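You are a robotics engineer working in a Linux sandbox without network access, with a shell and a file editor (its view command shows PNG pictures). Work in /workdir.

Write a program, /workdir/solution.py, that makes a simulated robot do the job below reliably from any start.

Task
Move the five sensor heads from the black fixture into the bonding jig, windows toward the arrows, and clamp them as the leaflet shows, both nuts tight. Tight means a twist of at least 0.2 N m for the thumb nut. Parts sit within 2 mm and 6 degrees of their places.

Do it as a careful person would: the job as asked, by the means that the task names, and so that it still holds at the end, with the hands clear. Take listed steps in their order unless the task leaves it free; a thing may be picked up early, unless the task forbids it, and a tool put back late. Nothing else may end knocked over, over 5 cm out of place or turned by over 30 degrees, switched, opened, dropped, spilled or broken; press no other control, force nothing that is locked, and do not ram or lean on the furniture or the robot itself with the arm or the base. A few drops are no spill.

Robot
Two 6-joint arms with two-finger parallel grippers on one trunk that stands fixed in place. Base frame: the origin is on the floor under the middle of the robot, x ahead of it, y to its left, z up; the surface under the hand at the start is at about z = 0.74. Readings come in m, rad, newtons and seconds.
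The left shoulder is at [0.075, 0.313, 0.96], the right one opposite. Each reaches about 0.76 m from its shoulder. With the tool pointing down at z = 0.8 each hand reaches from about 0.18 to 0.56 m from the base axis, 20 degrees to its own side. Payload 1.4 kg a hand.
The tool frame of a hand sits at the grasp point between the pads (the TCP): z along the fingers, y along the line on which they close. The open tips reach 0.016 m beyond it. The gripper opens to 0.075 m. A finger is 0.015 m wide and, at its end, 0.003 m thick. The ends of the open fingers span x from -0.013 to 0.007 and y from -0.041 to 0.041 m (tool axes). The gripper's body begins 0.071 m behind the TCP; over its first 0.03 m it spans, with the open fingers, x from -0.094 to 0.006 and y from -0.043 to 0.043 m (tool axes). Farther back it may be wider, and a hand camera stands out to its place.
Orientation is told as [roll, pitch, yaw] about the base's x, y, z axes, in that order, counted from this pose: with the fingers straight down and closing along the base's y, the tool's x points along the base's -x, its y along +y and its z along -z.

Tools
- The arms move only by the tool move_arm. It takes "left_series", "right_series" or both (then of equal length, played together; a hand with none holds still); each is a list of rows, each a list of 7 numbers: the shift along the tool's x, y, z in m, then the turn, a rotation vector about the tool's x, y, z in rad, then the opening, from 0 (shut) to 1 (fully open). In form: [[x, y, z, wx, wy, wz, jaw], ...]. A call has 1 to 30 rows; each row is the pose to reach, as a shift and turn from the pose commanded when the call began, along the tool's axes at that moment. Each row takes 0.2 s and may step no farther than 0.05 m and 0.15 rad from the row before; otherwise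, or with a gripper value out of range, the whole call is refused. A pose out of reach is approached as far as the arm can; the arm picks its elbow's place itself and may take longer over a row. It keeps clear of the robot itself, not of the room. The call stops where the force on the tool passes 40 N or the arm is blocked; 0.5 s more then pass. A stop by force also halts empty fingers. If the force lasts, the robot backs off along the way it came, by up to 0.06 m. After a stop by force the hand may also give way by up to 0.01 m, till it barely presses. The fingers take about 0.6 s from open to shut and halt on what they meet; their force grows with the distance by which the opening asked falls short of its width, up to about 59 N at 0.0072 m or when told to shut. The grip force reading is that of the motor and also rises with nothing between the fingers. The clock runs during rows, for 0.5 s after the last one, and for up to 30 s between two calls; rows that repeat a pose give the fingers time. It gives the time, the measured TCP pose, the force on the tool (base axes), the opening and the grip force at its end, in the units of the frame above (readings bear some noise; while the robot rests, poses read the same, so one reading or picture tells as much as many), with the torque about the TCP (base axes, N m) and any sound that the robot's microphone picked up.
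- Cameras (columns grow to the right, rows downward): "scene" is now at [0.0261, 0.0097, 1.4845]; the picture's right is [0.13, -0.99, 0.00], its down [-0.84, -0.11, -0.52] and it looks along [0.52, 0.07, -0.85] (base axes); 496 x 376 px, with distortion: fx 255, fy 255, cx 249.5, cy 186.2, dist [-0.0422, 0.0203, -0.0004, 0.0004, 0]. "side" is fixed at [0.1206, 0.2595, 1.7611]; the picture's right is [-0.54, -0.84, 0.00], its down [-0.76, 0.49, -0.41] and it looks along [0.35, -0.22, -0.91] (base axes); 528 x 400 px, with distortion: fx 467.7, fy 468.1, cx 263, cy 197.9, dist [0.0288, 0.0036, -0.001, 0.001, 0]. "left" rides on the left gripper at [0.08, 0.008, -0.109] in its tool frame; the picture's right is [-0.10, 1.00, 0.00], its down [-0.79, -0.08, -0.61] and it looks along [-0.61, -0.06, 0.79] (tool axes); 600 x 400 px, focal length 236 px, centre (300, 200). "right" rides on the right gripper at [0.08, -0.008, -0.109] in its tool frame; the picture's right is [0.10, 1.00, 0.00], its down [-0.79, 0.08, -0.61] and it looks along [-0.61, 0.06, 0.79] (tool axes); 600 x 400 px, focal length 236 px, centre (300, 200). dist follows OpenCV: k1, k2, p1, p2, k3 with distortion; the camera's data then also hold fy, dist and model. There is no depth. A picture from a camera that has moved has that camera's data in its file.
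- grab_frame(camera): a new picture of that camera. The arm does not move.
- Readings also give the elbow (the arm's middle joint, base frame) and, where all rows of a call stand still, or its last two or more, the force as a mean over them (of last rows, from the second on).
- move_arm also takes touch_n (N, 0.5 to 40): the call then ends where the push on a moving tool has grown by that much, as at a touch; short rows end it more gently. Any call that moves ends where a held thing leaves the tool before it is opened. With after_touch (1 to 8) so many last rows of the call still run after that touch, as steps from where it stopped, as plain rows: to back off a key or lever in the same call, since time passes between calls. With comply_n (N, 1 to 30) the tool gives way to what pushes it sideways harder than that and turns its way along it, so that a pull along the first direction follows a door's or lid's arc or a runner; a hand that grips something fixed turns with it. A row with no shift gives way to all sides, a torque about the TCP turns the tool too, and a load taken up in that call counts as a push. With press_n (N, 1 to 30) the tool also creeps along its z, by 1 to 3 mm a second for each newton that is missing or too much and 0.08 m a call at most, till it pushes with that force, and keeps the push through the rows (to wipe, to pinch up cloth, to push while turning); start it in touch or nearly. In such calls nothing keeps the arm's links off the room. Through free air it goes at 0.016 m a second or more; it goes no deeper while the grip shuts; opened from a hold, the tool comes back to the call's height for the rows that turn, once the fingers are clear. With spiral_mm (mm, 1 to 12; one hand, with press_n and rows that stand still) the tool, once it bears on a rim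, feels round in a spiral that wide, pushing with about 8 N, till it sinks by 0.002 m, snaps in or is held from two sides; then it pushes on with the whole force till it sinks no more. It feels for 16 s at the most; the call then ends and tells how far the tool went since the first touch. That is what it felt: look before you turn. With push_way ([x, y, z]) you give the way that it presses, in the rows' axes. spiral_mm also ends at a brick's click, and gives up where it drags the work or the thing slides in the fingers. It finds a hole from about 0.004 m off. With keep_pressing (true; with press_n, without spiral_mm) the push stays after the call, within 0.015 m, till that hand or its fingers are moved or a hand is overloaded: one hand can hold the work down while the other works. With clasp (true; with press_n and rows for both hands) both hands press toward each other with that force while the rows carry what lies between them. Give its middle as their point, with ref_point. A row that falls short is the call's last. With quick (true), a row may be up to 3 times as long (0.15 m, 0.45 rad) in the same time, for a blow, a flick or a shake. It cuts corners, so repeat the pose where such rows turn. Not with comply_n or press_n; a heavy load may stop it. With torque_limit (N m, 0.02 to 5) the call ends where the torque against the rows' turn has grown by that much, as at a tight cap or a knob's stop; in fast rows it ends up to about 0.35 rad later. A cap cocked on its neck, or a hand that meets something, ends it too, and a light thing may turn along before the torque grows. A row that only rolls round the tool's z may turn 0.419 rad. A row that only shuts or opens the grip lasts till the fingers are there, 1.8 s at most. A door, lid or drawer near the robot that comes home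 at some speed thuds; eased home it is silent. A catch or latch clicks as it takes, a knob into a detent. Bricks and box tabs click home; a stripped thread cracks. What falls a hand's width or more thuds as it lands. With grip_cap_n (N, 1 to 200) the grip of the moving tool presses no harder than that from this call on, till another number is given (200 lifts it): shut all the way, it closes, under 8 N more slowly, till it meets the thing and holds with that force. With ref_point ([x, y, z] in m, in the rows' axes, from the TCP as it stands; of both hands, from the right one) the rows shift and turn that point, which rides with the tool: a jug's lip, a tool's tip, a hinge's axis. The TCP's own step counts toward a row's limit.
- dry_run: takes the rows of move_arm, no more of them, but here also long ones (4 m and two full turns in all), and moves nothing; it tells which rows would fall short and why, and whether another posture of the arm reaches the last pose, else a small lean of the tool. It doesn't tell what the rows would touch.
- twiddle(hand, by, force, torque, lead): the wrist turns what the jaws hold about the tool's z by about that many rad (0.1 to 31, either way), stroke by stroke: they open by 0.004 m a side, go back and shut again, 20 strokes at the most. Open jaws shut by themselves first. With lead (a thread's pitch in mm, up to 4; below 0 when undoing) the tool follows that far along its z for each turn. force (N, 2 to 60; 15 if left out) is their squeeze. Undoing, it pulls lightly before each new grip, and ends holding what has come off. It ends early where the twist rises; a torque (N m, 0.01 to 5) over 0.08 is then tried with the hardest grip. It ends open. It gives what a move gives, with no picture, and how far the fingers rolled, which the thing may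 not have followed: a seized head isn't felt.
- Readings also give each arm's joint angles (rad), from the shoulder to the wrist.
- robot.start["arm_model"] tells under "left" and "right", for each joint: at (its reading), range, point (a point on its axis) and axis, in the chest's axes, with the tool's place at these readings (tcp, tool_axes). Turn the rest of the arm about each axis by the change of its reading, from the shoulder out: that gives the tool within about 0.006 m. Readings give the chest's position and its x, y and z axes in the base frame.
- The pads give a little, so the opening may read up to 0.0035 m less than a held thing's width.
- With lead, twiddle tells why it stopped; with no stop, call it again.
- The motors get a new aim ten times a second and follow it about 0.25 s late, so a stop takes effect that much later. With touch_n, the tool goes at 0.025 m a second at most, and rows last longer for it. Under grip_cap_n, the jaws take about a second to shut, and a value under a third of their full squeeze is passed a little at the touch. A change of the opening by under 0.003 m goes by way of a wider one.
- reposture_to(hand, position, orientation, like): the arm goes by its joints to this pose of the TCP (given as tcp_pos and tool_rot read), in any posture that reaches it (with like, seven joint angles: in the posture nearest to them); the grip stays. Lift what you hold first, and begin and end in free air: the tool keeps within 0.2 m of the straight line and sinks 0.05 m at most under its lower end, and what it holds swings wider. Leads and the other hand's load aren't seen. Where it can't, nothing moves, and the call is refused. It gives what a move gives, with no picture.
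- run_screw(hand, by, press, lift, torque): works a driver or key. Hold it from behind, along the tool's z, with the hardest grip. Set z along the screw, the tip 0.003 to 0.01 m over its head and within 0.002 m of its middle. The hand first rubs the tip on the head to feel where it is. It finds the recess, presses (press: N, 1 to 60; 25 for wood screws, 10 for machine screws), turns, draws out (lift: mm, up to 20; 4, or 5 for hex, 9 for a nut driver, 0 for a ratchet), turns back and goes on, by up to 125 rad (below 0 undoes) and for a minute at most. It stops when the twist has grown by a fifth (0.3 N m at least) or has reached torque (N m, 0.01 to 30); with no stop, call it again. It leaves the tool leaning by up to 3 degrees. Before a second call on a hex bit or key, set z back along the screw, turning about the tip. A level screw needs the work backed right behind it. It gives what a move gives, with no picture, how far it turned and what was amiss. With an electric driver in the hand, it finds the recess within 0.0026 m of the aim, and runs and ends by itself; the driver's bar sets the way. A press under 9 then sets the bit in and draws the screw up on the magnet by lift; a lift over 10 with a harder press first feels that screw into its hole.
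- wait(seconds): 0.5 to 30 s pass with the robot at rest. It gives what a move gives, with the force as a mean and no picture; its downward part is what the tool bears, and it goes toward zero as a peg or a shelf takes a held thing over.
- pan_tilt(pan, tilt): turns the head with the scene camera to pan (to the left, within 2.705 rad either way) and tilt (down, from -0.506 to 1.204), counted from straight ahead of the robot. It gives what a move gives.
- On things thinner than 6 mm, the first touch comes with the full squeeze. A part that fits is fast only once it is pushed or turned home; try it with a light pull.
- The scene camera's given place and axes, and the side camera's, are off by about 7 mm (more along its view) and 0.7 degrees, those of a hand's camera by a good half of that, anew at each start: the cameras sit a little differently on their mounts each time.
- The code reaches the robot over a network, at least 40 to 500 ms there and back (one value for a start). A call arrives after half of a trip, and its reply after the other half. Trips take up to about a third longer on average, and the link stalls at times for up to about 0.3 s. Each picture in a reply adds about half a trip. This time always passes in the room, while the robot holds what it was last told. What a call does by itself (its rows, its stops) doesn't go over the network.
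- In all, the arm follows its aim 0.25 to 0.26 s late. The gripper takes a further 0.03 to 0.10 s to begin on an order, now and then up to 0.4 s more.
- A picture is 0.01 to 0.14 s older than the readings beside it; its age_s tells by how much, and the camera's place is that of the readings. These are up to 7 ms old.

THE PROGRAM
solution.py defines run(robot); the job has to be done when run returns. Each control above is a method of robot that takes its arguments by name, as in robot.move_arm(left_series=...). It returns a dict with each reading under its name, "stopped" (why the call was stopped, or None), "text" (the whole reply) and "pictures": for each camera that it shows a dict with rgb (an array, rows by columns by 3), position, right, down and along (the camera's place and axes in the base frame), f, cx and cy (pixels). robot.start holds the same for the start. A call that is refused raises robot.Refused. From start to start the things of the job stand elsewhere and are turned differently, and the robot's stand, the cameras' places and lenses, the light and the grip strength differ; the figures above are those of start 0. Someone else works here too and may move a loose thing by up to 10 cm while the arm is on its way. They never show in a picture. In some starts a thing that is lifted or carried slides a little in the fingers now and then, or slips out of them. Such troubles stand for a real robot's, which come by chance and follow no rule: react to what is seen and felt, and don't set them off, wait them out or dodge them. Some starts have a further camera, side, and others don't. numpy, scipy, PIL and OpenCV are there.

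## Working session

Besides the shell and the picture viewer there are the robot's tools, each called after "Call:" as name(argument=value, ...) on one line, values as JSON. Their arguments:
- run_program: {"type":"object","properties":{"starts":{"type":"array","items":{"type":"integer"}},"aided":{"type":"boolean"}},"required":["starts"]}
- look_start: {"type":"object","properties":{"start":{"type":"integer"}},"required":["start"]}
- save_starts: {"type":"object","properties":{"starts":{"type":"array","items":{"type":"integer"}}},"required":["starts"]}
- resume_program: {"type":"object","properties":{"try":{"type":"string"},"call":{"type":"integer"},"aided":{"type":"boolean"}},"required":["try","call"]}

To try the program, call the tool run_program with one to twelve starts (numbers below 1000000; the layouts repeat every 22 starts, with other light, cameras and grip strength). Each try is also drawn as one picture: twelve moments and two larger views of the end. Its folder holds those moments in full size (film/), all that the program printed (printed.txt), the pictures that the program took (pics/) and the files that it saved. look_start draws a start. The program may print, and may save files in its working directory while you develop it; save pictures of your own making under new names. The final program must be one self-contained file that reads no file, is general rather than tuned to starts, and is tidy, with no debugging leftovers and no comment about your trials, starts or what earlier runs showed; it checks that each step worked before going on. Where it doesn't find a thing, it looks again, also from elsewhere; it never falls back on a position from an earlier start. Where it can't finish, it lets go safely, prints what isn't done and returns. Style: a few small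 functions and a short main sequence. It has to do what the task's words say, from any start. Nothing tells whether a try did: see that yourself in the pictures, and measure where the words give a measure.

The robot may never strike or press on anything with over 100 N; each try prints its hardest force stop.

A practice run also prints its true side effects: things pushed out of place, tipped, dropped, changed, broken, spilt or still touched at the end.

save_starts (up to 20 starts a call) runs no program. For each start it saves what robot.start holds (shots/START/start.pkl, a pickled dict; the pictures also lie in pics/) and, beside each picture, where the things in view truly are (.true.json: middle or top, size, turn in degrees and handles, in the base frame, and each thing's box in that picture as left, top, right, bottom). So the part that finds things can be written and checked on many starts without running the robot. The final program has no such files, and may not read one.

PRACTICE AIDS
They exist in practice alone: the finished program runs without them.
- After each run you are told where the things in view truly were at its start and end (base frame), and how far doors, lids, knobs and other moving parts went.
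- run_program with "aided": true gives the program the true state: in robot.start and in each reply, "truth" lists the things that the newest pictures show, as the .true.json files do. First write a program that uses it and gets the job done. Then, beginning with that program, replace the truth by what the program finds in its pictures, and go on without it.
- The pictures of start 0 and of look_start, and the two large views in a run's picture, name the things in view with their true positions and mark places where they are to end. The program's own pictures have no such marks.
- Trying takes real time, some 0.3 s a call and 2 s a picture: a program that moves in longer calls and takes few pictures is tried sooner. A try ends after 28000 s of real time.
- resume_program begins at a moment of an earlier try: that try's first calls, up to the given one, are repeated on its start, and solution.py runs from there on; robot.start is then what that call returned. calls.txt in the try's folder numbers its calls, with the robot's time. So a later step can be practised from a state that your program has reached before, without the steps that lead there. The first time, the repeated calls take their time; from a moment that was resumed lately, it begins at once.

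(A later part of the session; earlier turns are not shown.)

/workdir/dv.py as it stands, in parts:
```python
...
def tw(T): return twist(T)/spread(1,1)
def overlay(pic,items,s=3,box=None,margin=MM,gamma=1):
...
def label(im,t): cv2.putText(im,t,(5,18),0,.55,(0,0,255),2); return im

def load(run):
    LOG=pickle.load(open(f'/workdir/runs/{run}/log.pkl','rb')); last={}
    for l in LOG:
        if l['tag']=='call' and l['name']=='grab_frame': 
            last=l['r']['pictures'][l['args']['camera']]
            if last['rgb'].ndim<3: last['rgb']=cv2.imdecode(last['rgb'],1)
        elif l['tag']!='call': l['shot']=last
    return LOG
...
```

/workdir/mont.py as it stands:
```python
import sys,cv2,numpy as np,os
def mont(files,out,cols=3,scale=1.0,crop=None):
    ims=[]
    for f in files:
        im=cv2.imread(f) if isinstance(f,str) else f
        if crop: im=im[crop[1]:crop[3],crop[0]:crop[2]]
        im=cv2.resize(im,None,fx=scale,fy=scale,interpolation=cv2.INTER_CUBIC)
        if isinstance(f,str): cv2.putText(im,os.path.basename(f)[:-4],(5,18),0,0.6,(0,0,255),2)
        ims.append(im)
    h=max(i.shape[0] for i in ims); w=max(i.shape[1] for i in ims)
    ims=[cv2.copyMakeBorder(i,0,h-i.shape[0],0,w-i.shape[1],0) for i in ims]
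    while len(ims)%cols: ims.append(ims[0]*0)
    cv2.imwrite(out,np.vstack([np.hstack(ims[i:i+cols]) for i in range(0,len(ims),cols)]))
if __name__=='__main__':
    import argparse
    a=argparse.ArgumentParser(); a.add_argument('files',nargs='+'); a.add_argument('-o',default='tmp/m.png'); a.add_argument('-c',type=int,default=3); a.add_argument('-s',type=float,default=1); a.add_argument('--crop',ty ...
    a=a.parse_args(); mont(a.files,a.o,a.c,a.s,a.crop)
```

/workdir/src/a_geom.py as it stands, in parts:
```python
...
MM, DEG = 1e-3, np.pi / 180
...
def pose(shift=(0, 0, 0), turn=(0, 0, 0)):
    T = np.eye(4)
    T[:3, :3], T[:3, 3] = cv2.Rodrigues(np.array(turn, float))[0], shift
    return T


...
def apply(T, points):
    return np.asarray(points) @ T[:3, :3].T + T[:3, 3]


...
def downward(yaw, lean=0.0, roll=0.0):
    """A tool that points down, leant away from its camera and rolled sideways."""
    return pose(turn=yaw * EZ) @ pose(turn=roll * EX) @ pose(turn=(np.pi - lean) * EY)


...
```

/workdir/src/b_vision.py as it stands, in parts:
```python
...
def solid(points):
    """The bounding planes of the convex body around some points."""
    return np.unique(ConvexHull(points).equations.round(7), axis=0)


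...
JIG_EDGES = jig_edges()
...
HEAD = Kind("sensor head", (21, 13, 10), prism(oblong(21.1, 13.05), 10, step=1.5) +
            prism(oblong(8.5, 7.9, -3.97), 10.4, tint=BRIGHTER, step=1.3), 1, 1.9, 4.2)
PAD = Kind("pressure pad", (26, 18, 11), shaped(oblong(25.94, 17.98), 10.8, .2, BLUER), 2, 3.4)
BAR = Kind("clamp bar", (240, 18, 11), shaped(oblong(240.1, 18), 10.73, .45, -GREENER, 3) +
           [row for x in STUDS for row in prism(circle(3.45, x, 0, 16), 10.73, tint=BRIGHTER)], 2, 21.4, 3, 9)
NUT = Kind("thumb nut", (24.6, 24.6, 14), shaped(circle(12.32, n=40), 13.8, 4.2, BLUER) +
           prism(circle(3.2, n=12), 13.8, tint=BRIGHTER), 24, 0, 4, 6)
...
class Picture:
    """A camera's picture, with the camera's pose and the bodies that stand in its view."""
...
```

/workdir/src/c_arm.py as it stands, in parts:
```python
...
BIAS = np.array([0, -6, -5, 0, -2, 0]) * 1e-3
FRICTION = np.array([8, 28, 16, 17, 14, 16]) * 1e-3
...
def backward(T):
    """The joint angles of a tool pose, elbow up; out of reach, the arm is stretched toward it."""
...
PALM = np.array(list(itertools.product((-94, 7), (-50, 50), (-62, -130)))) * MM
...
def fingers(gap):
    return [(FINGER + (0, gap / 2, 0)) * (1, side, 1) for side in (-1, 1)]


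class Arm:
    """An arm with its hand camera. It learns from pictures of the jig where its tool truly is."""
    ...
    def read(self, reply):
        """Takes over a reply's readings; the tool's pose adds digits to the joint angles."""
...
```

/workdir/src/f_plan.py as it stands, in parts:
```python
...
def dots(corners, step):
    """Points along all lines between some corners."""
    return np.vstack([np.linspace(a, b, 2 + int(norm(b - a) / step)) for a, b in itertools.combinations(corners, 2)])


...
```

```bash
cd /workdir && cat > lg.py <<'E'
import sys
exec(open('dv.py').read())
L=load(sys.argv[1]); a,b=int(sys.argv[2]),int(sys.argv[3]); tags=sys.argv[4].split(',') if len(sys.argv)>4 else None
def f(v,k=''):
    if isinstance(v,np.ndarray):
        if v.shape==(4,4): return str(tw(v).round(1)) if k not in('tool',) else str((v[:3,3]*1000).round(1))
        return str((v*(1000 if k in('step',) else 1)).round(1))
    if isinstance(v,(float,np.floating)): return '%.2f'%(v*(1000 if k in('high','height','gap') else 1))
    return str(v)
for l in L:
    if a<=l['n']<=b and l['tag'] not in('call','start','survey') and (tags is None or l['tag'] in tags):
        print(l['n'],l['tag'],' '.join(f'{k}={f(v,k)}' for k,v in l.items() if k not in('n','tag','shot','cam','before','kind','side')))
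E
python3 lg.py 015_start0 38 210 line,depth,shut,held,contact
```

```text
40 line off=2.80 step=[ 0.   0.   0.   0.  17.4 -3.5] height=17.59
43 line off=1.08 step=[ 0.   0.   0.   0.7  4.1 -4.6] height=17.90
45 depth high=1.41 miss=[-0.8 -1.1  2.1 -0.3 -0.1  0.4]
47 depth high=-2.81 miss=[-1.4  0.3 -2.4 -0.8 -0.1  1.5]
49 depth high=0.49 miss=[-2.1 -0.6  1.7  0.9 -0.4  2.8]
50 shut gap=12.10 force=28.90
51 held hold=[ 1.3  0.5 -0.9  0.7 -0.4  0.2] fixed=False
55 line off=7.38 step=[  0.    0.    0.   -6.2 -13.4 -17.2] height=12.43
58 line off=3.41 step=[ 0.   0.   0.  -5.  -0.6 -0.4] height=12.83
60 line off=1.33 step=[ 0.   0.   0.  -1.8 -0.6 -0.3] height=13.24
63 line off=1.74 step=[ 0.   0.   0.  -2.6 -0.7  0.2] height=12.59
66 line off=0.60 step=[ 0. -0.  0.  0.  0.  0.] height=12.91
68 contact high=2.52 miss=[ 0.6  0.2  1.9 -0.5  0.6 -0.1]
70 line off=2.22 step=[ -6.7   0.    0.    0.8 -18.2  -3.9] height=4.33
72 line off=9.85 step=[  0.    0.    0.   -0.4 -17.7   2.9] height=5.13
75 line off=0.87 step=[ 5.5 -0.   0.   1.1 17.4  2.8] height=5.90
77 contact high=1.31 miss=[-1.2  0.   1.9  0.8 -0.3  0.3]
79 line off=3.81 step=[ 6.5 -0.   0.  -3.8 16.3  2.9] height=5.99
82 line off=5.50 step=[ 0.   0.   0.   2.8 -9.2 -0.1] height=5.36
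85 line off=1.13 step=[ 0.  -0.   0.   1.5  0.5  0.8] height=5.01
87 contact high=0.41 miss=[ 0.2 -0.1  0.   0.3  0.1  0.1]
97 line off=1.93 step=[ 0.   0.   0.   0.8 12.2 10.1] height=16.54
99 line off=1.28 step=[ 0.  -0.   0.   8.3  2.  36.2] height=16.74
102 line off=1.24 step=[  0.    0.    0.   -8.   -0.1 -21.2] height=16.85
104 depth high=3.23 miss=[ 3.3 -0.5  2.1  1.  -0.2  0.3]
106 depth high=-2.85 miss=[ 1.8  1.6 -3.9  0.8  0.4  0.8]
108 depth high=3.90 miss=[ 2.5 -0.4  3.2  1.3  0.4  0.1]
110 depth high=4.48 miss=[ 1.8 -0.3  4.1  1.4  0.6 -0. ]
112 shut gap=12.10 force=22.90
113 held hold=[ 1.8  0.6 -1.7  1.  -0.5 -1.1] fixed=True
117 line off=8.99 step=[ -4.2   0.    0.   -5.6 -30.4 -15.6] height=17.44
120 line off=1.93 step=[ 0.   0.   0.  -0.7 -3.5 -0.3] height=18.31
122 line off=1.08 step=[ 0.   0.   0.  -1.   1.1  0.2] height=18.51
124 contact high=2.48 miss=[1.1 0.1 1.9 0.5 0.4 0.1]
126 line off=3.49 step=[ -1.8  -0.   75.8 -57.2  -1.3  -2.2] height=5.28
129 line off=2.38 step=[ 0.  -0.   0.   3.  -2.7 -2. ] height=-1.48
132 line off=2.46 step=[ 0.  -0.   0.   3.1 -3.  -2.5] height=-1.31
135 line off=1.78 step=[ 0.  -0.   0.   1.8 -1.2  2.1] height=-1.17
137 line off=1.28 step=[ 0.  -0.   0.   1.8 -1.5 -2.9] height=-1.16
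139 contact high=0.61 miss=[ 0.8 -0.1  0.   0.6  0.3 -0.1]
148 line off=0.80 step=[ 0.   0.   0.  -0.3  4.4 -3.7] height=14.77
150 depth high=3.43 miss=[-0.8 -0.8  3.9  0.5 -0.9  0. ]
152 depth high=-2.33 miss=[-2.9  0.9 -1.5  0.5 -0.3  4. ]
154 depth high=3.11 miss=[-0.8 -0.9  3.5  2.1 -0.6  3.7]
156 depth high=2.63 miss=[-1.1 -0.4  3.1  1.5 -0.5  3.3]
158 shut gap=12.10 force=23.10
159 held hold=[-2.1  0.5  2.4  1.4  0.1  2.7] fixed=False
163 line off=3.35 step=[  0.    0.    0.   -1.9  -6.5 -13. ] height=13.63
166 line off=2.20 step=[ 0.   0.   0.  -2.7 -0.6 -2.2] height=13.56
169 line off=0.92 step=[ 0. -0.  0.  0.  0.  0.] height=13.77
171 contact high=2.47 miss=[ 0.1  0.5  1.9 -0.4  0.5 -0.1]
173 line off=1.88 step=[ -5.5   0.    0.   -0.5 -13.5  -5.3] height=8.07
175 line off=4.07 step=[ 0.  -0.   0.  -0.7  7.  -0.8] height=8.35
177 line off=1.08 step=[ 0.  -0.   0.  -0.8 -1.4 -0.8] height=8.20
179 contact high=1.30 miss=[-1.3  0.1  1.9 -0.2  0.7  0. ]
181 line off=2.67 step=[ 0.   0.   0.  -2.5 -3.2  2.2] height=4.13
184 line off=2.22 step=[ 0.  -0.   0.   1.  -3.6 -0.1] height=4.74
187 line off=1.11 step=[ 0.  -0.   0.   0.   1.2 -1.3] height=4.88
189 contact high=3.76 miss=[ 2.9  0.1  1.9 -0.2  0.7 -0. ]
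191 line off=8.27 step=[ -7.3  -0.   54.9 -33.9 -12.2  -2.7] height=4.81
194 line off=6.49 step=[ 0.  -0.   0.   1.9 11.3 -1.5] height=-1.36
197 line off=3.91 step=[ 0.  -0.   0.   1.6  6.6 -1.2] height=-1.23
200 line off=1.18 step=[ 0.  -0.   0.   1.3 -1.6 -1.4] height=-1.37
202 contact high=0.43 miss=[ 0.1 -0.1  0.  -0.2  0.7 -0.1]
```

```bash
cd /workdir && cat > lp.py <<'E'
import sys
exec(open('dv.py').read())
L=load(sys.argv[1]); ns=[int(x) for x in sys.argv[2].split(',')]; K={k.name:k for k in(HEAD,PAD,NUT,BAR)}
box=eval(sys.argv[3]) if len(sys.argv)>3 else (90,64); sc=int(sys.argv[4]) if len(sys.argv)>4 else 5; ims=[]
for n in ns:
    ls=[l for l in L if l['n']==n and l['tag'] in('inhand','locate')]; lk=[l for l in L if l['n']==n and l['tag']=='look']
    if not ls: print('none',n); continue
    l=ls[-1]; hand=[solid(apply(lk[-1]['tool'],p)) for p in(*fingers(lk[-1]['gap']),PALM)]
    p=Picture(l['shot'],l['cam'],hand); T=l['T'] if l['T'] is not None else l['before']
    fin=np.vstack([dots(f[:8],.002) for f in fingers(lk[-1]['gap'])])[:0]
    tips=np.array([apply(lk[-1]['tool'],(7*MM,s*(lk[-1]['gap']/2+y),15.5*MM)) for s in(-1,1) for y in(0,.003)])
    ims.append(label(overlay(p,[(JIG_EDGES,np.eye(4)),(tips,np.eye(4)),(K[l['kind']].edges,T)],sc,box,gamma=.8),str(n)))
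mont(ims,'tmp/a.png',max(1,1500//(box[0]*sc)))
E
python3 lp.py 015_start0 45,49,51,66,68,77,87,110,113,124,139,159,171,179,189
```

```text
(no output)
```

View /workdir/tmp/a.png

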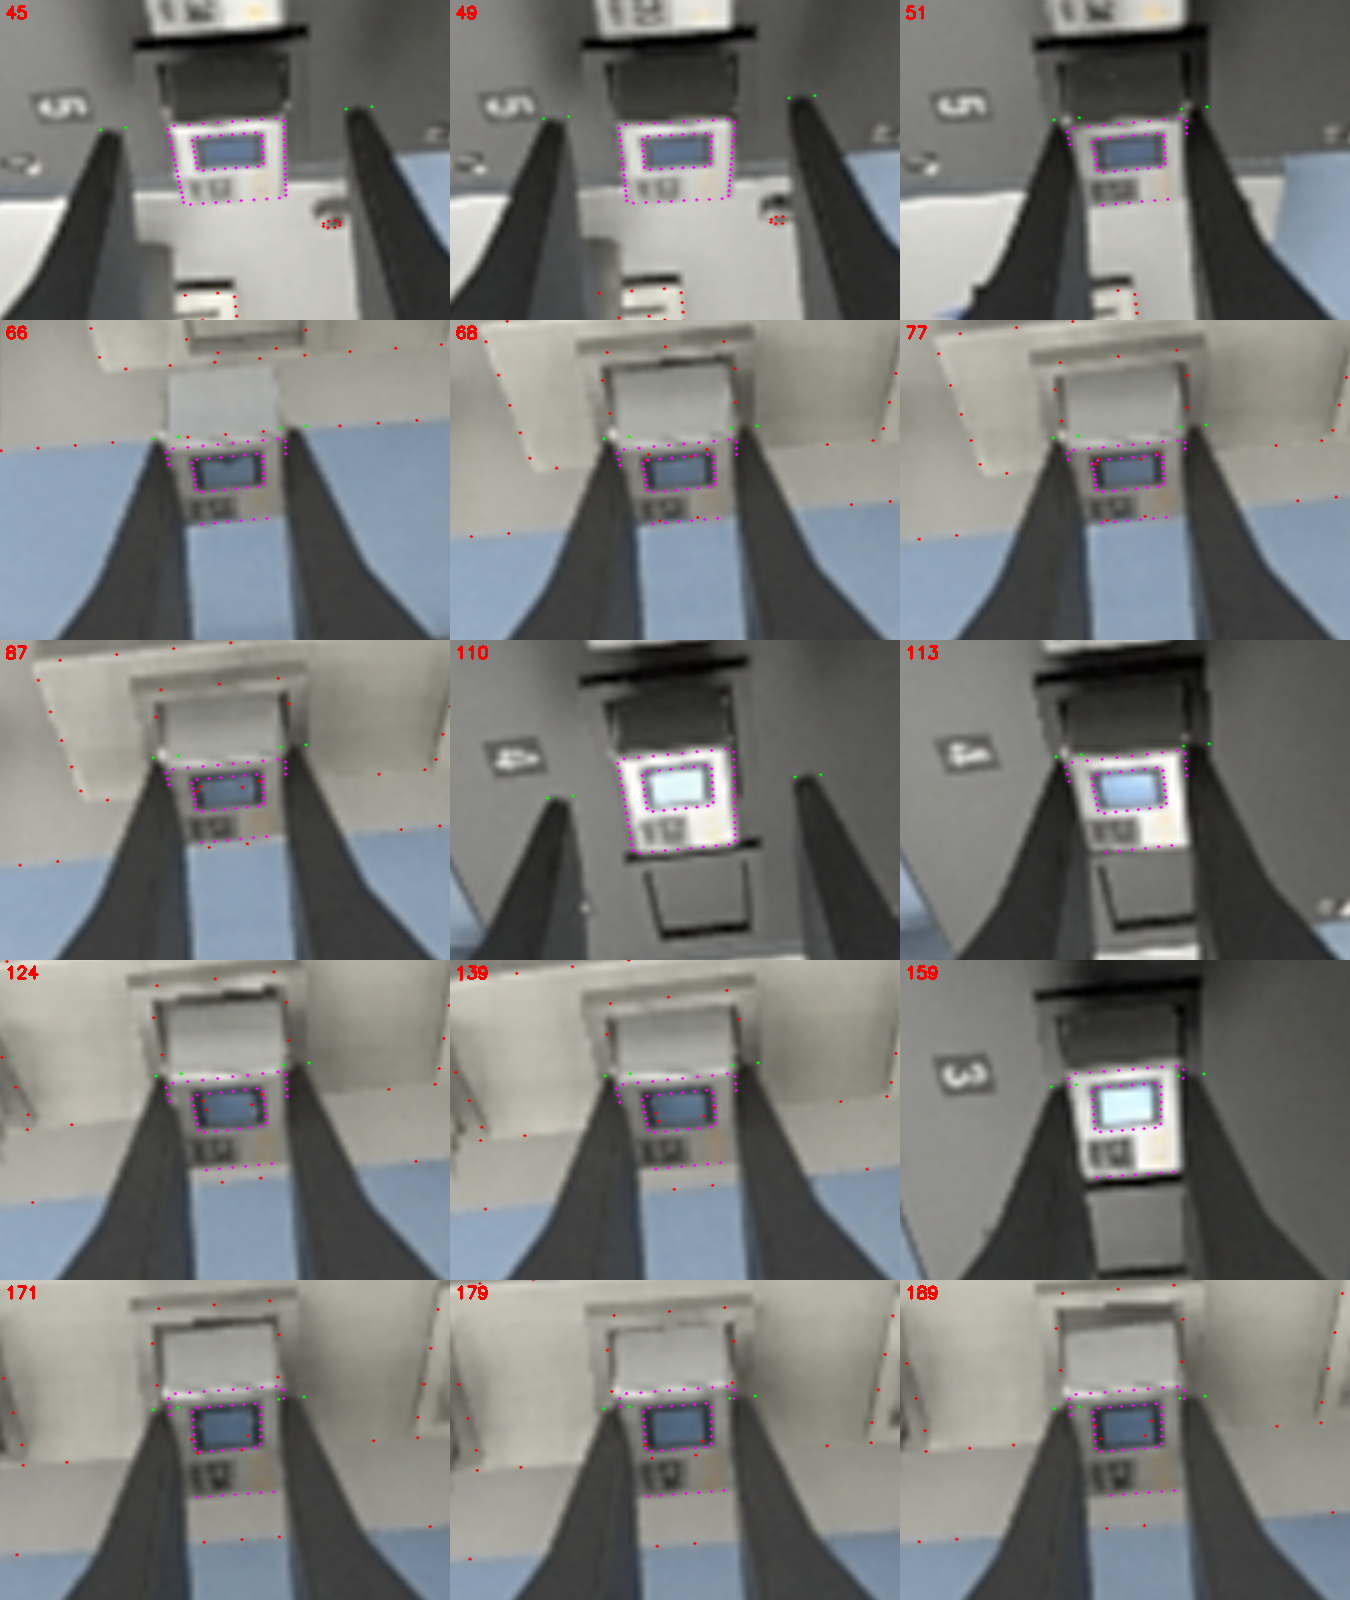

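```bash
cd /workdir && python3 lg.py 015_start0 413 545 line,depth,shut,held,contact | cut -c1-130 | head -42; python3 lg.py 015_start5 128 250 depth,shut,held,contact,locate | cut -c1-130 | head -40
```

```text
416 line off=5.45 step=[ -3.1  -0.   38.1 -24.1  -9.8 -13.8] height=16.62
419 line off=0.99 step=[ 0.   0.   0.   2.8 -5.  -5.4] height=10.23
421 depth high=9.33 miss=[ 1.5  7.4  9.1 -2.5 -0.9  0.2]
423 depth high=9.78 miss=[ 1.4  7.4  9.7 -2.5 -1.   0.3]
425 depth high=9.81 miss=[ 1.3  7.5  9.8 -2.1 -1.   0.3]
427 depth high=10.03 miss=[ 1.1  7.5 10.1 -2.  -1.1  0. ]
429 shut gap=13.90 force=0.00
441 line off=2.50 step=[ -6.3   0.    0.   10.2 -16.  -11.9] height=18.73
444 line off=1.17 step=[ 0.   0.   0.   3.8 -1.5 -3.3] height=18.85
447 line off=1.00 step=[ 0.   0.   0.   4.3 -0.3 -8.7] height=18.80
449 depth high=9.16 miss=[ 1.6  8.   9.1 -0.3 -0.2  0.1]
451 depth high=9.33 miss=[ 1.5  8.2  9.4  0.3 -0.4 -0. ]
453 depth high=9.76 miss=[ 1.3  8.2 10.   0.5 -0.5  0.1]
455 depth high=9.65 miss=[ 1.4  8.3  9.8  0.8 -0.5  0.1]
457 shut gap=13.10 force=0.00
469 line off=4.53 step=[ -7.5  -0.   40.6 -34.  -12.3   5.1] height=17.85
472 line off=3.53 step=[  0.    0.    0.   14.   -9.8 -12.9] height=11.93
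475 line off=1.28 step=[  0.    0.    0.    6.2   2.3 -12.1] height=11.93
477 depth high=9.67 miss=[ 2.3  8.3  9.1 -2.7  0.1  0.5]
479 depth high=9.58 miss=[ 2.4  8.4  9.1 -2.4  0.1  0.4]
481 depth high=9.37 miss=[ 2.4  8.4  8.9 -2.3  0.1  0.4]
483 depth high=9.56 miss=[ 2.2  8.6  9.2 -1.4  0.2  0.3]
485 shut gap=13.70 force=0.60
497 line off=5.36 step=[ -4.6  -0.   39.5 -27.5  -7.6  -5.5] height=16.90
500 line off=2.86 step=[ 0.   0.   0.  11.   1.5 -1.1] height=10.49
503 line off=1.94 step=[ 0.   0.   0.   7.8 -0.8 -3. ] height=10.68
506 line off=1.28 step=[ 0.   0.   0.  -2.5 -2.1 -8.8] height=11.06
508 depth high=-0.57 miss=[-0.9 -1.5 -0.3 -0.3 -0.9 -0.1]
509 shut gap=17.50 force=29.00
510 held hold=[-1.4 -0.1 -1.  -0.5  1.4 -1.3] fixed=True
514 line off=7.49 step=[ -2.3   0.  -57.2  36.4   4.   16. ] height=3.90
517 line off=4.45 step=[ 0.   0.   0.  -0.7  8.  -1. ] height=25.11
520 line off=7.41 step=[ 0.  -0.   0.  10.1  3.   1.4] height=31.83
523 line off=23.07 step=[ 0.  -0.   0.  31.9 -1.1 -1.2] height=55.15
526 line off=11.62 step=[  0.    0.    0.  -15.9   0.3  -0.4] height=43.63
529 line off=6.36 step=[ 0.   0.   0.  -8.8  0.  -0.7] height=44.20
532 line off=22.59 step=[ -2.8  -0.   86.6 -28.2  -2.2  -4.6] height=65.89
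535 line off=5.28 step=[ 0.  -0.   0.   7.2  2.   1. ] height=39.95
128 locate T=[ 19.8 285.7  22.2   0.2  -0.3 -90.2] share=0.97
128 locate T=[ 19.9 324.9  22.2   0.3  -0.1 -89.8] share=1.00
131 locate T=[ 20.9 284.5  22.2   0.2  -0.3 -90. ] share=0.81
134 locate T=[ 19.6 285.2  21.9   0.   -0.5 -89.7] share=0.91
136 locate T=[ 20.5 283.6  21.9  -0.   -0.6 -90.2] share=0.90
138 locate T=[ 19.7 284.8  21.7  -0.   -0.7 -89.9] share=0.78
138 depth high=1.82 miss=[ 0.3 -0.6  1.8  0.4 -0.6  0. ]
140 locate T=[ 19.7 283.7  21.3  -0.3  -0.9 -89.6] share=0.74
140 depth high=-0.82 miss=[-1.8  0.5 -0.2  0.  -0.8 -0. ]
141 shut gap=19.50 force=53.80
148 locate T=[ 19.7 285.6  22.2   0.1  -0.1 -89.8] share=0.99
148 locate T=[ 19.6 324.7  22.2   0.1   0.  -89.8] share=1.00
151 locate T=[ 20.  286.6  22.   -0.   -0.2 -89.3] share=0.91
153 locate T=[ 20.8 284.9  22.   -0.3  -0.6 -88.9] share=0.74
153 depth high=0.90 miss=[-0.4 -0.8  1.1 -0.1 -1.4 -0.5]
154 shut gap=12.00 force=26.60
155 locate T=[ 19.8 283.7  22.   -0.3  -0.7 -87.5] share=0.74
155 held hold=[-2.6  0.5  1.7 -0.   1.8 -1.9] fixed=False
164 contact high=9.86 miss=[12.4 -3.4  1.9 -0.7 -0.9 -0.2]
182 contact high=0.45 miss=[0.2 0.2 0.  0.  0.8 0. ]
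189 locate T=[ 19.2 325.4  22.6   0.3  -0.2 -89.4] share=0.99
189 locate T=[ 19.3 364.5  22.5   0.3  -0.  -89.3] share=0.99
192 locate T=[ 19.7 325.   22.2   0.4  -0.1 -91.6] share=0.81
195 locate T=[ 19.8 323.2  21.9   0.1  -0.4 -90.6] share=0.90
198 locate T=[ 19.5 322.6  21.8  -0.2  -0.7 -89.8] share=0.91
200 locate T=[ 18.5 323.   21.4  -0.3  -0.8 -89.2] share=0.68
200 depth high=-0.06 miss=[-0.6 -0.5  0.2 -1.3  0.2 -0.9]
201 shut gap=19.50 force=54.10
208 locate T=[ 19.6 325.   22.6   0.4  -0.2 -89.7] share=0.99
208 locate T=[ 19.8 364.2  22.5   0.4   0.1 -89. ] share=1.00
211 locate T=[ 20.3 323.8  22.2   0.4  -0.2 -91.6] share=0.90
214 locate T=[ 19.7 322.7  21.9   0.1  -0.6 -90.3] share=0.91
217 locate T=[ 20.  321.6  21.9  -0.1  -0.6 -91.6] share=0.89
220 locate T=[ 19.5 321.7  21.7  -0.2  -0.8 -90.5] share=0.91
222 locate T=[ 19.4 322.4  21.3  -0.3  -1.  -89.5] share=0.76
222 depth high=3.12 miss=[-0.1 -2.2  3.3 -0.7 -0.3 -2. ]
224 locate T=[ 19.4 321.1  21.   -0.4  -1.2 -90. ] share=0.85
224 depth high=-0.37 miss=[-2.3 -0.7  0.5 -1.1 -0.4 -1.3]
225 shut gap=19.50 force=53.90
232 locate T=[ 19.2 325.5  22.6   0.4  -0.1 -89. ] share=0.99
```

```bash
cd /workdir && cat > lq.py <<'E'
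import sys
exec(open('dv.py').read())
L=load(sys.argv[1]); a,b=int(sys.argv[2]),int(sys.argv[3])
for l in L:
    if a<=l['n']<=b and l['tag']=='call' and l['name']!='grab_frame':
        s=[k for k in l['args'] if k.endswith('_series')]; side=s[0][:-7] if s else l['args'].get('hand','left')
        r=l['r']; j=np.array(r[side+'_joint angles'])[[0,1,3,4,5,6]]
        print(l['n'],side[0],len(l['args'][s[0]]) if s else l['name'],(j*1000).round().astype(int),(np.array(r[side+'_tcp_pos'])*1000).round(1),np.array(r[side+'_force']).round(1),'gap %.1f'%(r[side+'_finger_gap']*1000),(r['stopped'] or '')[:70])
E
python3 lq.py 015_start0 508 537; python3 lg.py 015_start0 510 537 look,inhand | cut -c1-150;  python3 lp.py 015_start0 510,514,517,520,523,532 '(200,140)' 2
```

```text
509 r 5 [  164   494  2162   499  1192 -1719] [ 368.4 -227.6  759.2] [-1.8  0.3 -1.7] gap 17.5 
511 r 9 [  164   440  2161   501  1192 -1721] [ 379.  -226.1  776. ] [ 2.2  0.3 -2.8] gap 17.5 
512 r 17 [ 489  654 1497  592 1456 -216] [472.1 -69.9 846.6] [-6.6 -3.7 -0.4] gap 17.5 
513 r 17 [ 668 1168  756  906 1721  675] [494.6  46.4 794.5] [2.7 1.2 1.6] gap 17.5 
515 r 2 [ 665 1157  723  927 1726  689] [499.9  47.9 808.3] [ 5.1  3.1 -0.4] gap 17.5 
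516 r 2 [ 667 1152  700  941 1719  689] [501.7  50.9 817.1] [-5.3 -5.1 -1.9] gap 17.5 
518 r 2 [ 665 1155  693  944 1724  689] [503.   50.5 818.2] [1.4 1.6 0.6] gap 17.5 
519 r 2 [ 663 1150  684  941 1726  689] [506.7  52.1 823.9] [-5.6 -4.5 -0.7] gap 17.5 
521 r 2 [ 663 1143  651  965 1728  689] [508.8  53.  835.4] [-8.  -6.2 -0.3] gap 17.5 
522 r 2 [ 663 1138  634  958 1728  689] [513.9  57.3 844.5] [-8.6 -6.5 -1.9] gap 17.5 
524 r 2 [ 663 1138  634  984 1724  689] [508.8  53.8 843. ] [-6.1 -5.3 -1.3] gap 17.5 
525 r 2 [ 665 1147  637 1000 1728  689] [504.5  50.6 836.9] [ 6.1  4.7 -0.3] gap 17.5 
527 r 2 [ 668 1145  639  977 1728  689] [507.4  55.2 838.2] [ 2.8  1.4 -0.1] gap 17.5 
528 r 2 [ 668 1145  639  988 1726  689] [505.1  53.6 836.9] [ 3.8  2.5 -0.6] gap 17.5 
530 r 2 [ 667 1143  613  986 1726  689] [510.5  57.6 846.3] [4.3 4.1 0.5] gap 17.5 
531 r 2 [ 667 1138  586  981 1728  689] [516.4  62.  857.9] [1.2 1.3 0.2] gap 17.5 
533 r 2 [ 667 1141  628  970 1724  688] [511.1  57.5 843.6] [-8.2 -6.3 -1.3] gap 17.5 
534 r 2 [ 668 1150  649  965 1726  688] [507.2  55.1 832.6] [1.8 0.8 0.2] gap 17.5 
536 r 2 [ 667 1143  609  995 1728  688] [509.7  56.5 847.3] [-0.8 -0.6  1. ] gap 17.5 
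537 r 2 [ 667 1136  592  977 1728  688] [516.5  61.5 857.5] [-2.8 -2.  -0.5] gap 17.5 
510 look tool=[-131.3 -232.1    7.4] gap=17.50 fixed=True share=0.71 count=155
514 look tool=[-4.  36.1 37.4] gap=17.50 fixed=True share=0.84 count=244
514 inhand T=[-1.5 36.7 17.9  0.5 -0.6  1.1] share=0.94 moved=[ 0.   0.4 -0.  -0.1 -0.5  0.1]
517 look tool=[ 2.5 41.7 58.6] gap=17.50 fixed=True share=0.88 count=265
517 inhand T=[ 5.5 42.7 39.2  2.  -2.2  0.1] share=0.90 moved=[-0.   0.4 -0.  -0.  -0.5 -0. ]
520 look tool=[ 6.4 43.7 65.4] gap=17.50 fixed=True share=0.87 count=262
520 inhand T=[ 9.9 44.8 46.   2.3 -3.4  0.1] share=0.90 moved=[-0.   0.3 -0.  -0.2 -0.7  0.1]
523 look tool=[15.1 50.1 88.7] gap=17.50 fixed=True share=0.89 count=231
523 inhand T=[19.4 51.8 69.5  4.3 -5.5 -0.1] share=0.82 moved=[-0.   0.3 -0.  -0.  -0.3 -0.1]
526 look tool=[ 4.3 41.6 77.1] gap=17.50 fixed=True share=0.89 count=275
526 inhand T=[ 7.7 42.6 57.8  2.2 -3.  -0. ] share=0.88 moved=[ 0.   0.4 -0.  -0.1 -0.5 -0.1]
529 look tool=[ 5.8 42.8 77.7] gap=17.50 fixed=True share=0.89 count=272
529 inhand T=[ 9.3 43.9 58.4  2.4 -3.3 -0. ] share=0.94 moved=[-0.   0.3 -0.  -0.1 -0.5 -0. ]
532 look tool=[16.8 53.  99.4] gap=17.50 fixed=True share=0.68 count=160
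532 inhand T=[21.2 54.8 80.3  4.7 -6.  -0.1] share=0.84 moved=[ 0.   0.3  0.  -0.  -0.7 -0. ]
535 look tool=[ 7.7 44.7 73.4] gap=17.50 fixed=True share=0.89 count=269
535 inhand T=[11.3 45.8 54.2  2.8 -3.6  0.1] share=0.90 moved=[ 0.   0.3 -0.  -0.1 -0.5 -0.1]
```

View /workdir/tmp/a.png

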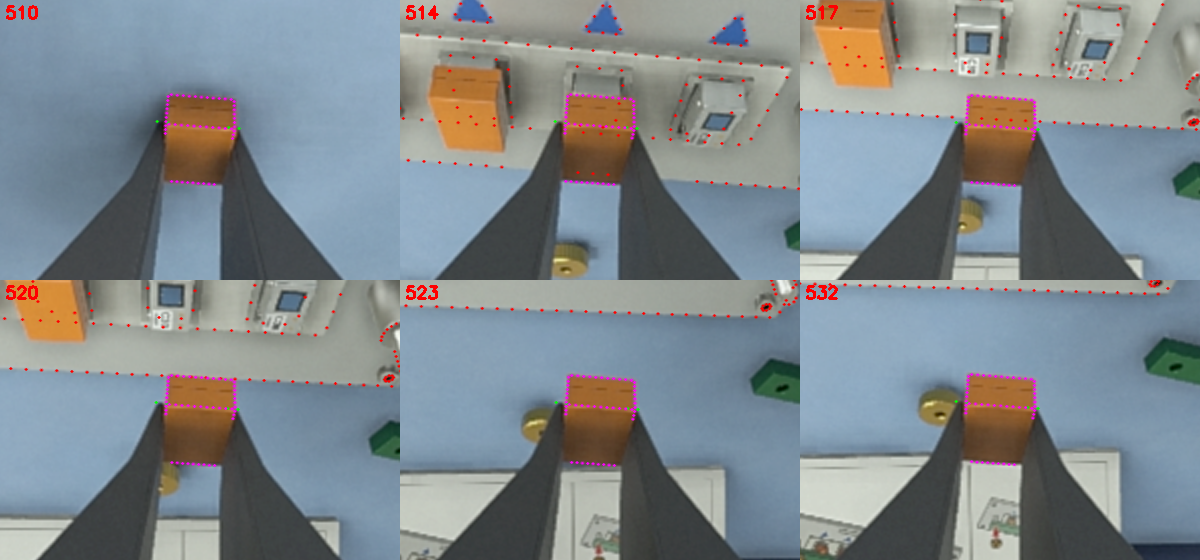

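```bash
cd /workdir && cat > tmp/s5.py <<'E'
exec(open('dv.py').read())
import sys
rows=[]
for run in sys.argv[1:]:
  L=load(run); class_=type('R',(),{}); r=class_(); r.start=L[0]['r']; A={s:Arm(r,s) for s in('left','right')}; C={}
  for l in L:
    if l['tag']!='call' or l['name'] in('grab_frame','pan_tilt'): continue
    if l['name']=='reposture_to':
        a=A[l['args']['hand']]; T=pose(l['args']['position'],Rotation.from_euler('xyz',l['args']['orientation']).as_rotvec())@downward(0); C[a.side]=inv(a.base)@T; a.read(l['r']); continue
    side=[k for k in l['args'] if k.endswith('_series')][0][:-7]; a=A[side]; R=np.array(l['args'][side+'_series'])
    qs=np.array([backward(C[side]@pose(x[:3],x[3:6])) for x in R]); C[side]=C[side]@pose(R[-1,:3],R[-1,3:6]); q0=a.q; a.read(l['r'])
    rows.append((run,l['n'],side,len(R),q0,a.q,qs[-1],qs))
pickle.dump(rows,open('tmp/rows.pkl','wb'))
for run,n,side,k,q0,q,c,qs in rows:
    d=qs[-4]-qs[-6] if k>7 else None
    if k>7 and np.allclose(qs[-1],qs[-4]) and q[2]<1.0 and run==sys.argv[1]: print(n,side[0],k,'q3 %.2f'%q[2],'way',np.sign(d).astype(int),((c-q-BIAS-np.sign(d)*FRICTION)*1000).round())
print('J2 ramps')
for run,n,side,k,q0,q,c,qs in rows:
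    d=qs[-1]-qs[0]
    if k>4 and abs(d[1])>.01 and np.abs(d[[0,2,3,4,5]]).max()<.002: print(n,side[0],'%+d'%np.sign(d[1]),'%.2f'%q[1],'%.0f'%((c-q)[1]*1000),end=' | ')
E
python3 tmp/s5.py 015_start0 015_start5
```

```text
8 l 13 q3 0.81 way [-1  1  1 -1 -1  1] [ 10.  12. -21.   9.   9. -32.]
12 l 16 q3 0.91 way [-1  1  1 -1 -1 -1] [12. -2. 15. -2. 24. 31.]
16 l 14 q3 0.89 way [ 1  1  1 -1  1 -1] [-12.   3.   6.  -1. -18.  28.]
23 r 11 q3 0.83 way [ 1  1 -1 -1 -1  1] [-11.  11.  23.   3.  24.  -4.]
27 r 17 q3 0.79 way [ 1  1  1 -1  1  1] [ -9.   9. -28.  19. -22. -28.]
31 r 16 q3 0.75 way [-1 -1  1 -1 -1  1] [ 10.  47. -21.  16.  21. -30.]
37 l 11 q3 0.75 way [-1  1 -1  1  1  1] [ 10.   6. -22.   9. -24. -22.]
54 l 14 q3 0.70 way [-1  1  1 -1 -1 -1] [  6.  15. -23.  15.   0.   0.]
94 l 11 q3 0.81 way [-1  1 -1  1 -1  1] [ 14.  -8.  -6.   2.  12. -22.]
116 l 14 q3 0.82 way [-1  1  1 -1 -1 -1] [  8.  18. -21.  14.  -2.   1.]
145 l 21 q3 0.85 way [-1  1 -1  1 -1  1] [ 15. -10.   8. -10.  12. -21.]
162 l 14 q3 0.83 way [-1  1  1 -1 -1 -1] [  7.  11. -10.   6.   2.   1.]
208 l 20 q3 0.85 way [-1  1 -1  1 -1  1] [  9.  -7.  -7.   1.  11. -24.]
264 l 19 q3 0.80 way [-1  1 -1  1 -1  1] [ 10.   5.  -8.  -2.  15. -20.]
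513 r 17 q3 0.76 way [ 1  1  1 -1  1  1] [ -6. -11.  -0.   1.   1.  -0.]
546 l 12 q3 0.90 way [-1  1  1 -1 -1 -1] [10. -0.  8. -3. 33. 30.]
610 r 12 q3 0.93 way [ 1  1 -1  1 -1 -1] [-13. -25.  37. -27.  21.  19.]
612 r 12 q3 0.84 way [ 1  1  1 -1  1  1] [-6.  5.  7. -6.  6. -1.]
629 r 19 q3 0.86 way [ 1  1  1 -1  1  1] [-13.   1.  17. -11.   8.  -1.]
J2 ramps
44 l +1 0.92 23 | 52 l -1 0.89 -32 | 67 l +1 1.23 39 | 69 l -1 1.22 -42 | 76 l +1 1.24 32 | 78 l -1 1.22 -37 | 86 l +1 1.24 25 | 89 l -1 1.21 -43 | 103 l +1 0.90 30 | 114 l -1 0.87 -27 | 123 l +1 1.17 33 | 125 l -1 1.16 -38 | 141 l -1 1.13 -43 | 149 l +1 0.91 26 | 160 l -1 0.87 -32 | 170 l +1 1.15 37 | 172 l -1 1.13 -34 | 178 l +1 1.15 32 | 180 l -1 1.14 -48 | 188 l +1 1.14 38 | 190 l -1 1.13 -41 | 204 l -1 1.08 -32 | 219 l +1 0.93 27 | 227 l -1 0.91 -32 | 238 l +1 0.99 34 | 240 l -1 0.99 -45 | 248 l +1 1.00 33 | 250 l -1 0.98 -34 | 260 l -1 0.95 -32 | 275 l +1 0.97 22 | 279 l -1 0.95 -38 | 291 l +1 0.91 33 | 294 l -1 0.87 -31 | 306 r +1 0.64 25 | 316 r -1 0.60 -30 | 324 r +1 0.85 32 | 327 r -1 0.83 -46 | 342 r +1 0.82 25 | 348 r -1 0.80 -36 | 369 r +1 0.93 31 | 372 r -1 0.91 -46 | 383 r +1 0.53 22 | 387 r -1 0.49 -31 | 392 r +1 1.02 33 | 394 r -1 1.01 -39 | 404 r +1 1.03 29 | 407 r -1 1.00 -43 | 420 r +1 0.47 45 | 448 r +1 0.48 41 | 476 r +1 0.47 45 | 507 r +1 0.50 17 | 511 r -1 0.44 -28 | 560 l +1 1.13 38 | 571 l -1 1.12 -46 | 577 l +1 1.01 36 | 579 l -1 0.99 -36 | 581 l +1 1.01 36 | 583 l -1 1.00 -37 | 593 l +1 1.01 36 | 595 l -1 1.00 -40 | 602 l +1 1.02 32 | 605 l -1 0.99 -34 | 620 r +1 1.21 24 | 628 r -1 1.21 -42 | 646 r +1 1.13 32 | 648 r -1 1.13 -51 | 674 r -1 1.09 -42 | 41 l +1 0.82 27 | 52 l -1 0.78 -29 | 61 l +1 1.14 30 | 64 l -1 1.11 -35 | 79 l +1 0.82 21 | 83 l -1 0.79 -36 | 99 l +1 1.03 32 | 101 l -1 1.03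 -46 | 106 l +1 1.04 33 | 108 l -1 1.02 -40 | 110 l +1 1.04 32 | 112 l -1 1.02 -42 | 119 l +1 1.04 33 | 121 l -1 1.03 -46 | 137 l +1 0.85 25 | 152 l +1 0.85 25 | 156 l -1 0.82 -35 | 163 l +1 1.01 48 | 165 l -1 0.99 -38 | 184 l -1 0.95 -39 | 199 l +1 0.91 21 | 221 l +1 0.90 29 | 245 l +1 0.89 29 | 271 l +1 0.90 22 | 290 l +1 0.90 27 | 317 l +1 0.90 29 | 
```

```bash
cd /workdir && cat > tmp/s6.py <<'E'
exec(open('dv.py').read())
rows=pickle.load(open('tmp/rows.pkl','rb'))
for run,n,side,k,q0,q,c,qs in rows:
    if run=='015_start0' and (513<=n<=528 or 54<=n<=66): print(n,k,'moved',((q-q0)*1000).round(),'first-q0',((qs[0]-q0)*1000).round(),'last-q',((c-q)*1000).round(),'q3 %.3f'%q[2])
L=load('015_start0')
for l in L:
    if l['tag']=='call' and l['n'] in(515,519): print(l['args'],l['r']['text'][:900])
E
python3 tmp/s6.py
```

```text
54 14 moved [-216.  355. -487.  261. -344. -686.] first-q0 [ -40.   60.  -84.   54.  -90. -150.] last-q [ -2.  37. -12.  -2. -16. -16.] q3 0.702
56 2 moved [  1.   2.  -4.   0.  -8. -15.] first-q0 [  1.  -6.  -5. -36. -45. -52.] last-q [-0. -8. -1. -6. -5. -1.] q3 0.699
57 2 moved [-2.  1. -3.  2. -4.  0.] first-q0 [  0.  -6.  -5. -40. -35.   0.] last-q [ 2. -7. -2. -8. -1.  0.] q3 0.695
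59 2 moved [-1. -2.  2. -5.  0.  0.] first-q0 [ -1.  -6.  -5. -40.  -2.  -0.] last-q [ 1. -4. -8.  0. -3. -0.] q3 0.698
61 2 moved [-0. -2.  3. -4.  0. -0.] first-q0 [ -0.  -6.  -5. -35.  -2.   0.] last-q [-0. -4. -8.  2. -2.  0.] q3 0.701
62 2 moved [ 1. -1.  4.  1. -0. -0.] first-q0 [ 0. -6. -5. 30. -2. -0.] last-q [-1. -5. -9.  1. -1.  0.] q3 0.706
64 2 moved [ 1.  1. -3. -5. -0. -0.] first-q0 [  0.  -6.  -5. -34.  -2.  -0.] last-q [-0. -7. -2.  3. -2.  0.] q3 0.702
65 2 moved [ 0. -1.  1.  4.  0.  0.] first-q0 [ 0. -6. -5. 32. -2. -0.] last-q [-0. -5. -6. -1. -2. -0.] q3 0.703
513 17 moved [ 180.  512. -742.  313.  265.  891.] first-q0 [ 28.  63. -87.  49.  59. 149.] last-q [  2.  11.  11. -16.  13.  16.] q3 0.755
515 2 moved [ -3. -10. -32.  22.   5.  15.] first-q0 [ -18.   -6. -104.   79.   33.   48.] last-q [  0.   4. -31.  15.  -4.  -0.] q3 0.723
516 2 moved [  1.  -5. -23.  14.  -6.  -1.] first-q0 [ -0.  -6. -69.  55. -33.   0.] last-q [-1. -1. -8.  1.  2.  1.] q3 0.700
518 2 moved [-1.  2. -7.  3.  5.  0.] first-q0 [ 0. -6. -5. -0. 38. -0.] last-q [ 1. -8.  3. -3.  0. -0.] q3 0.693
519 2 moved [-2. -5. -9. -3.  1. -0.] first-q0 [-0. -6. -5.  0. 32.  0.] last-q [ 1. -1.  4.  3. -0.  0.] q3 0.683
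521 2 moved [ -0.  -6. -32.  25.   2.   0.] first-q0 [-0. -6. -5. 49. 34. -0.] last-q [ -0.  -0.  26. -15.  -1.  -0.] q3 0.652
522 2 moved [  0.  -5. -18.  -8.   0.   0.] first-q0 [  0.  -6.  -6. -55.  -2.   0.] last-q [-0. -1. 12. -7. -2. -0.] q3 0.634
524 2 moved [-0. -0.  0. 26. -3.  0.] first-q0 [  0.  -6.  -6.  74. -27.   0.] last-q [ 0. -6. -6.  6.  0. -0.] q3 0.634
525 2 moved [ 1.  8.  2. 16.  3. -0.] first-q0 [-0. -6. -5. 43. 34.  0.] last-q [ -2. -14.  -7. -10.  -3.   0.] q3 0.637
527 2 moved [  3.  -1.   2. -23.   1.   1.] first-q0 [  0.  -6.  -5. -58.  -2.  -0.] last-q [-3. -4. -7.  7. -3. -1.] q3 0.639
528 2 moved [-0.  1.  0. 11. -2. -0.] first-q0 [ 1. -6. -5. 42. -2.  0.] last-q [ 1. -7. -5. -4.  0.  0.] q3 0.639
{'right_series': [[-0.028774209761973868, -0.0005603811708418394, -0.03179686509525542, -0.002305233254901972, -0.04305859180138502, 0.0569489869375482, 0.18000000000000002], [-0.016678258130377432, 0.007871965654443092, -0.024251796944550263, -0.03240603572755192, -0.02217907289480258, 0.009559055481844013, 0.18000000000000002]]} time: 846.3
left_tcp_pos: [0.1997, 0.5316, 0.9614]
left_tool_rot: [0.045, 0.035, 1.026]
left_force: [-0.1, 0.2, -0.1]
left_wrist_torque: [0.02, -0.02, -0.01]
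left_finger_gap: 0.0751
left_finger_force: 0.1
left_joint angles: [-1.004, 0.197, 0.0, 1.691, 1.29, 1.616, 0.023]
left_elbow: [0.0981, 0.3601, 1.219]
right_tcp_pos: [0.4999, 0.0479, 0.8083]
right_tool_rot: [0.103, -0.353, -0.07]
right_force: [5.1, 3.1, -0.4]
right_wrist_torque: [0.02, -0.01, 0.01]
right_finger_gap: 0.0175
right_finger_force: 28.6
right_joint angles: [0.665, 1.157, 0.0, 0.723, 0.927, 1.726, 0.689]
right_elbow: [0.266, -0.1379, 1.0662]
right joints allow a turn about the tool's z of: [1.396, -2.793]
chest position: [0.0001, -0.0002, 0.9598]
chest axes: [[1.0, 0.0, 0.0], [0.0, 1.0, 0.0], [0.0, 0.0, 1.0]]
head pan, tilt: [-0.002, 1.002]
{'right_series': [[-0.004790562111722074, -0.003805484820652738, 0.0001730664999852194, 0.022870783818480296, -0.02222447867193521, 0.0017108756182018243, 0.18000000000000002], [-0.0014671402569372827, 0.0002367743599250849, -0.0006209706059936426, -0.0013588975203592923, -0.0022861611892811473, 0.0016697725915706236, 0.18000000000000002]]} time: 850.4
left_tcp_pos: [0.1997, 0.5316, 0.9614]
left_tool_rot: [0.045, 0.035, 1.026]
left_force: [0.1, 0.1, -0.3]
left_wrist_torque: [0.02, -0.02, 0.02]
left_finger_gap: 0.0751
left_finger_force: 0.0
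left_joint angles: [-1.004, 0.197, 0.0, 1.691, 1.29, 1.616, 0.023]
left_elbow: [0.0981, 0.3601, 1.219]
right_tcp_pos: [0.5067, 0.0521, 0.8239]
right_tool_rot: [0.127, -0.377, -0.078]
right_force: [-5.6, -4.5, -0.7]
right_wrist_torque: [0.01, -0.07, 0.0]
right_finger_gap: 0.0175
right_finger_force: 28.5
right_joint angles: [0.663, 1.15, 0.0, 0.684, 0.941, 1.726, 0.689]
right_elbow: [0.265, -0.1391, 1.0681]
right joints allow a turn about the tool's z of: [1.396, -2.793]
chest position: [0.0001, -0.0002, 0.9598]
chest axes: [[1.0, 0.0, 0.0], [0.0, 1.0, 0.0], [0.0, 0.0, 1.0]]
head pan, tilt: [-0.002, 1.002]
```

```bash
cd /workdir && python3 tmp/s5.py 015_start0 015_start5 013_start22 013_start23 013_start24 013_start25 013_start26 013_start27 >/dev/null; cat > tmp/s6.py <<'E'
exec(open('dv.py').read())
rows=pickle.load(open('tmp/rows.pkl','rb'))
import collections; R=collections.defaultdict(list)
for run,n,side,k,q0,q,c,qs in rows:
    if k>8 and np.allclose(qs[-1],qs[-3]):
        m=np.nonzero(np.abs(np.diff(qs,axis=0)).max(1)>1e-7)[0][-1]+1
        if m<4: continue
        d=np.diff(qs[m-3:m+1],axis=0); ok=(np.sign(d)==np.sign(d[-1])).all(0)&(np.abs(d)>.002).all(0)
        for j in np.nonzero(ok)[0]: R[run,side,j].append((n,q[2],np.sign(d[-1,j]),(c-q)[j]*1000))
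for run in('015_start0','015_start5','013_start22','013_start23','013_start24'):
  for side in('left','right'):
    r=np.array(R[run,side,2]); 
    if len(r): print(run,side,' '.join('%d:%.2f/%+d/%.0f'%tuple(x) for x in r if x[1]<1.15))
for j in range(6):
  for side in('left','right'):
    r=np.vstack([v for k,v in R.items() if k[2]==j and k[1]==side and v]); print(j,side,[(r[r[:,2]==s,3].mean().round(1),r[r[:,2]==s,3].std().round(1)) for s in(-1,1)])
for s in(22,23,24,25,26): 
    st=load(f'013_start{s}')[0]['r']; print(st['chest position'],st['chest axes'])
E
python3 tmp/s6.py 2>&1 | sed 's/np.float64//g'
```

```text
015_start0 left 54:0.70/+1/-12 116:0.82/+1/-10 162:0.83/+1/1 229:1.11/+1/8 267:1.12/+1/14 546:0.90/+1/19 572:1.08/+1/11
015_start0 right 388:1.06/+1/6 513:0.76/+1/11 612:0.84/+1/18 629:0.86/+1/28
015_start5 left 54:0.85/+1/16 85:1.06/+1/9 158:1.08/+1/13
015_start5 right 
013_start22 left 40:1.12/+1/10
013_start22 right 
013_start23 left 44:0.84/+1/18
013_start23 right 
013_start24 left 
013_start24 right 14:1.02/+1/4
Traceback (most recent call last):
  File "/workdir/tmp/s6.py", line 16, in <module>
    r=np.vstack([v for k,v in R.items() if k[2]==j and k[1]==side and v]); print(j,side,[(r[r[:,2]==s,3].mean().round(1),r[r[:,2]==s,3].std().round(1)) for s in(-1,1)])
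ValueError: need at least one array to concatenate
```

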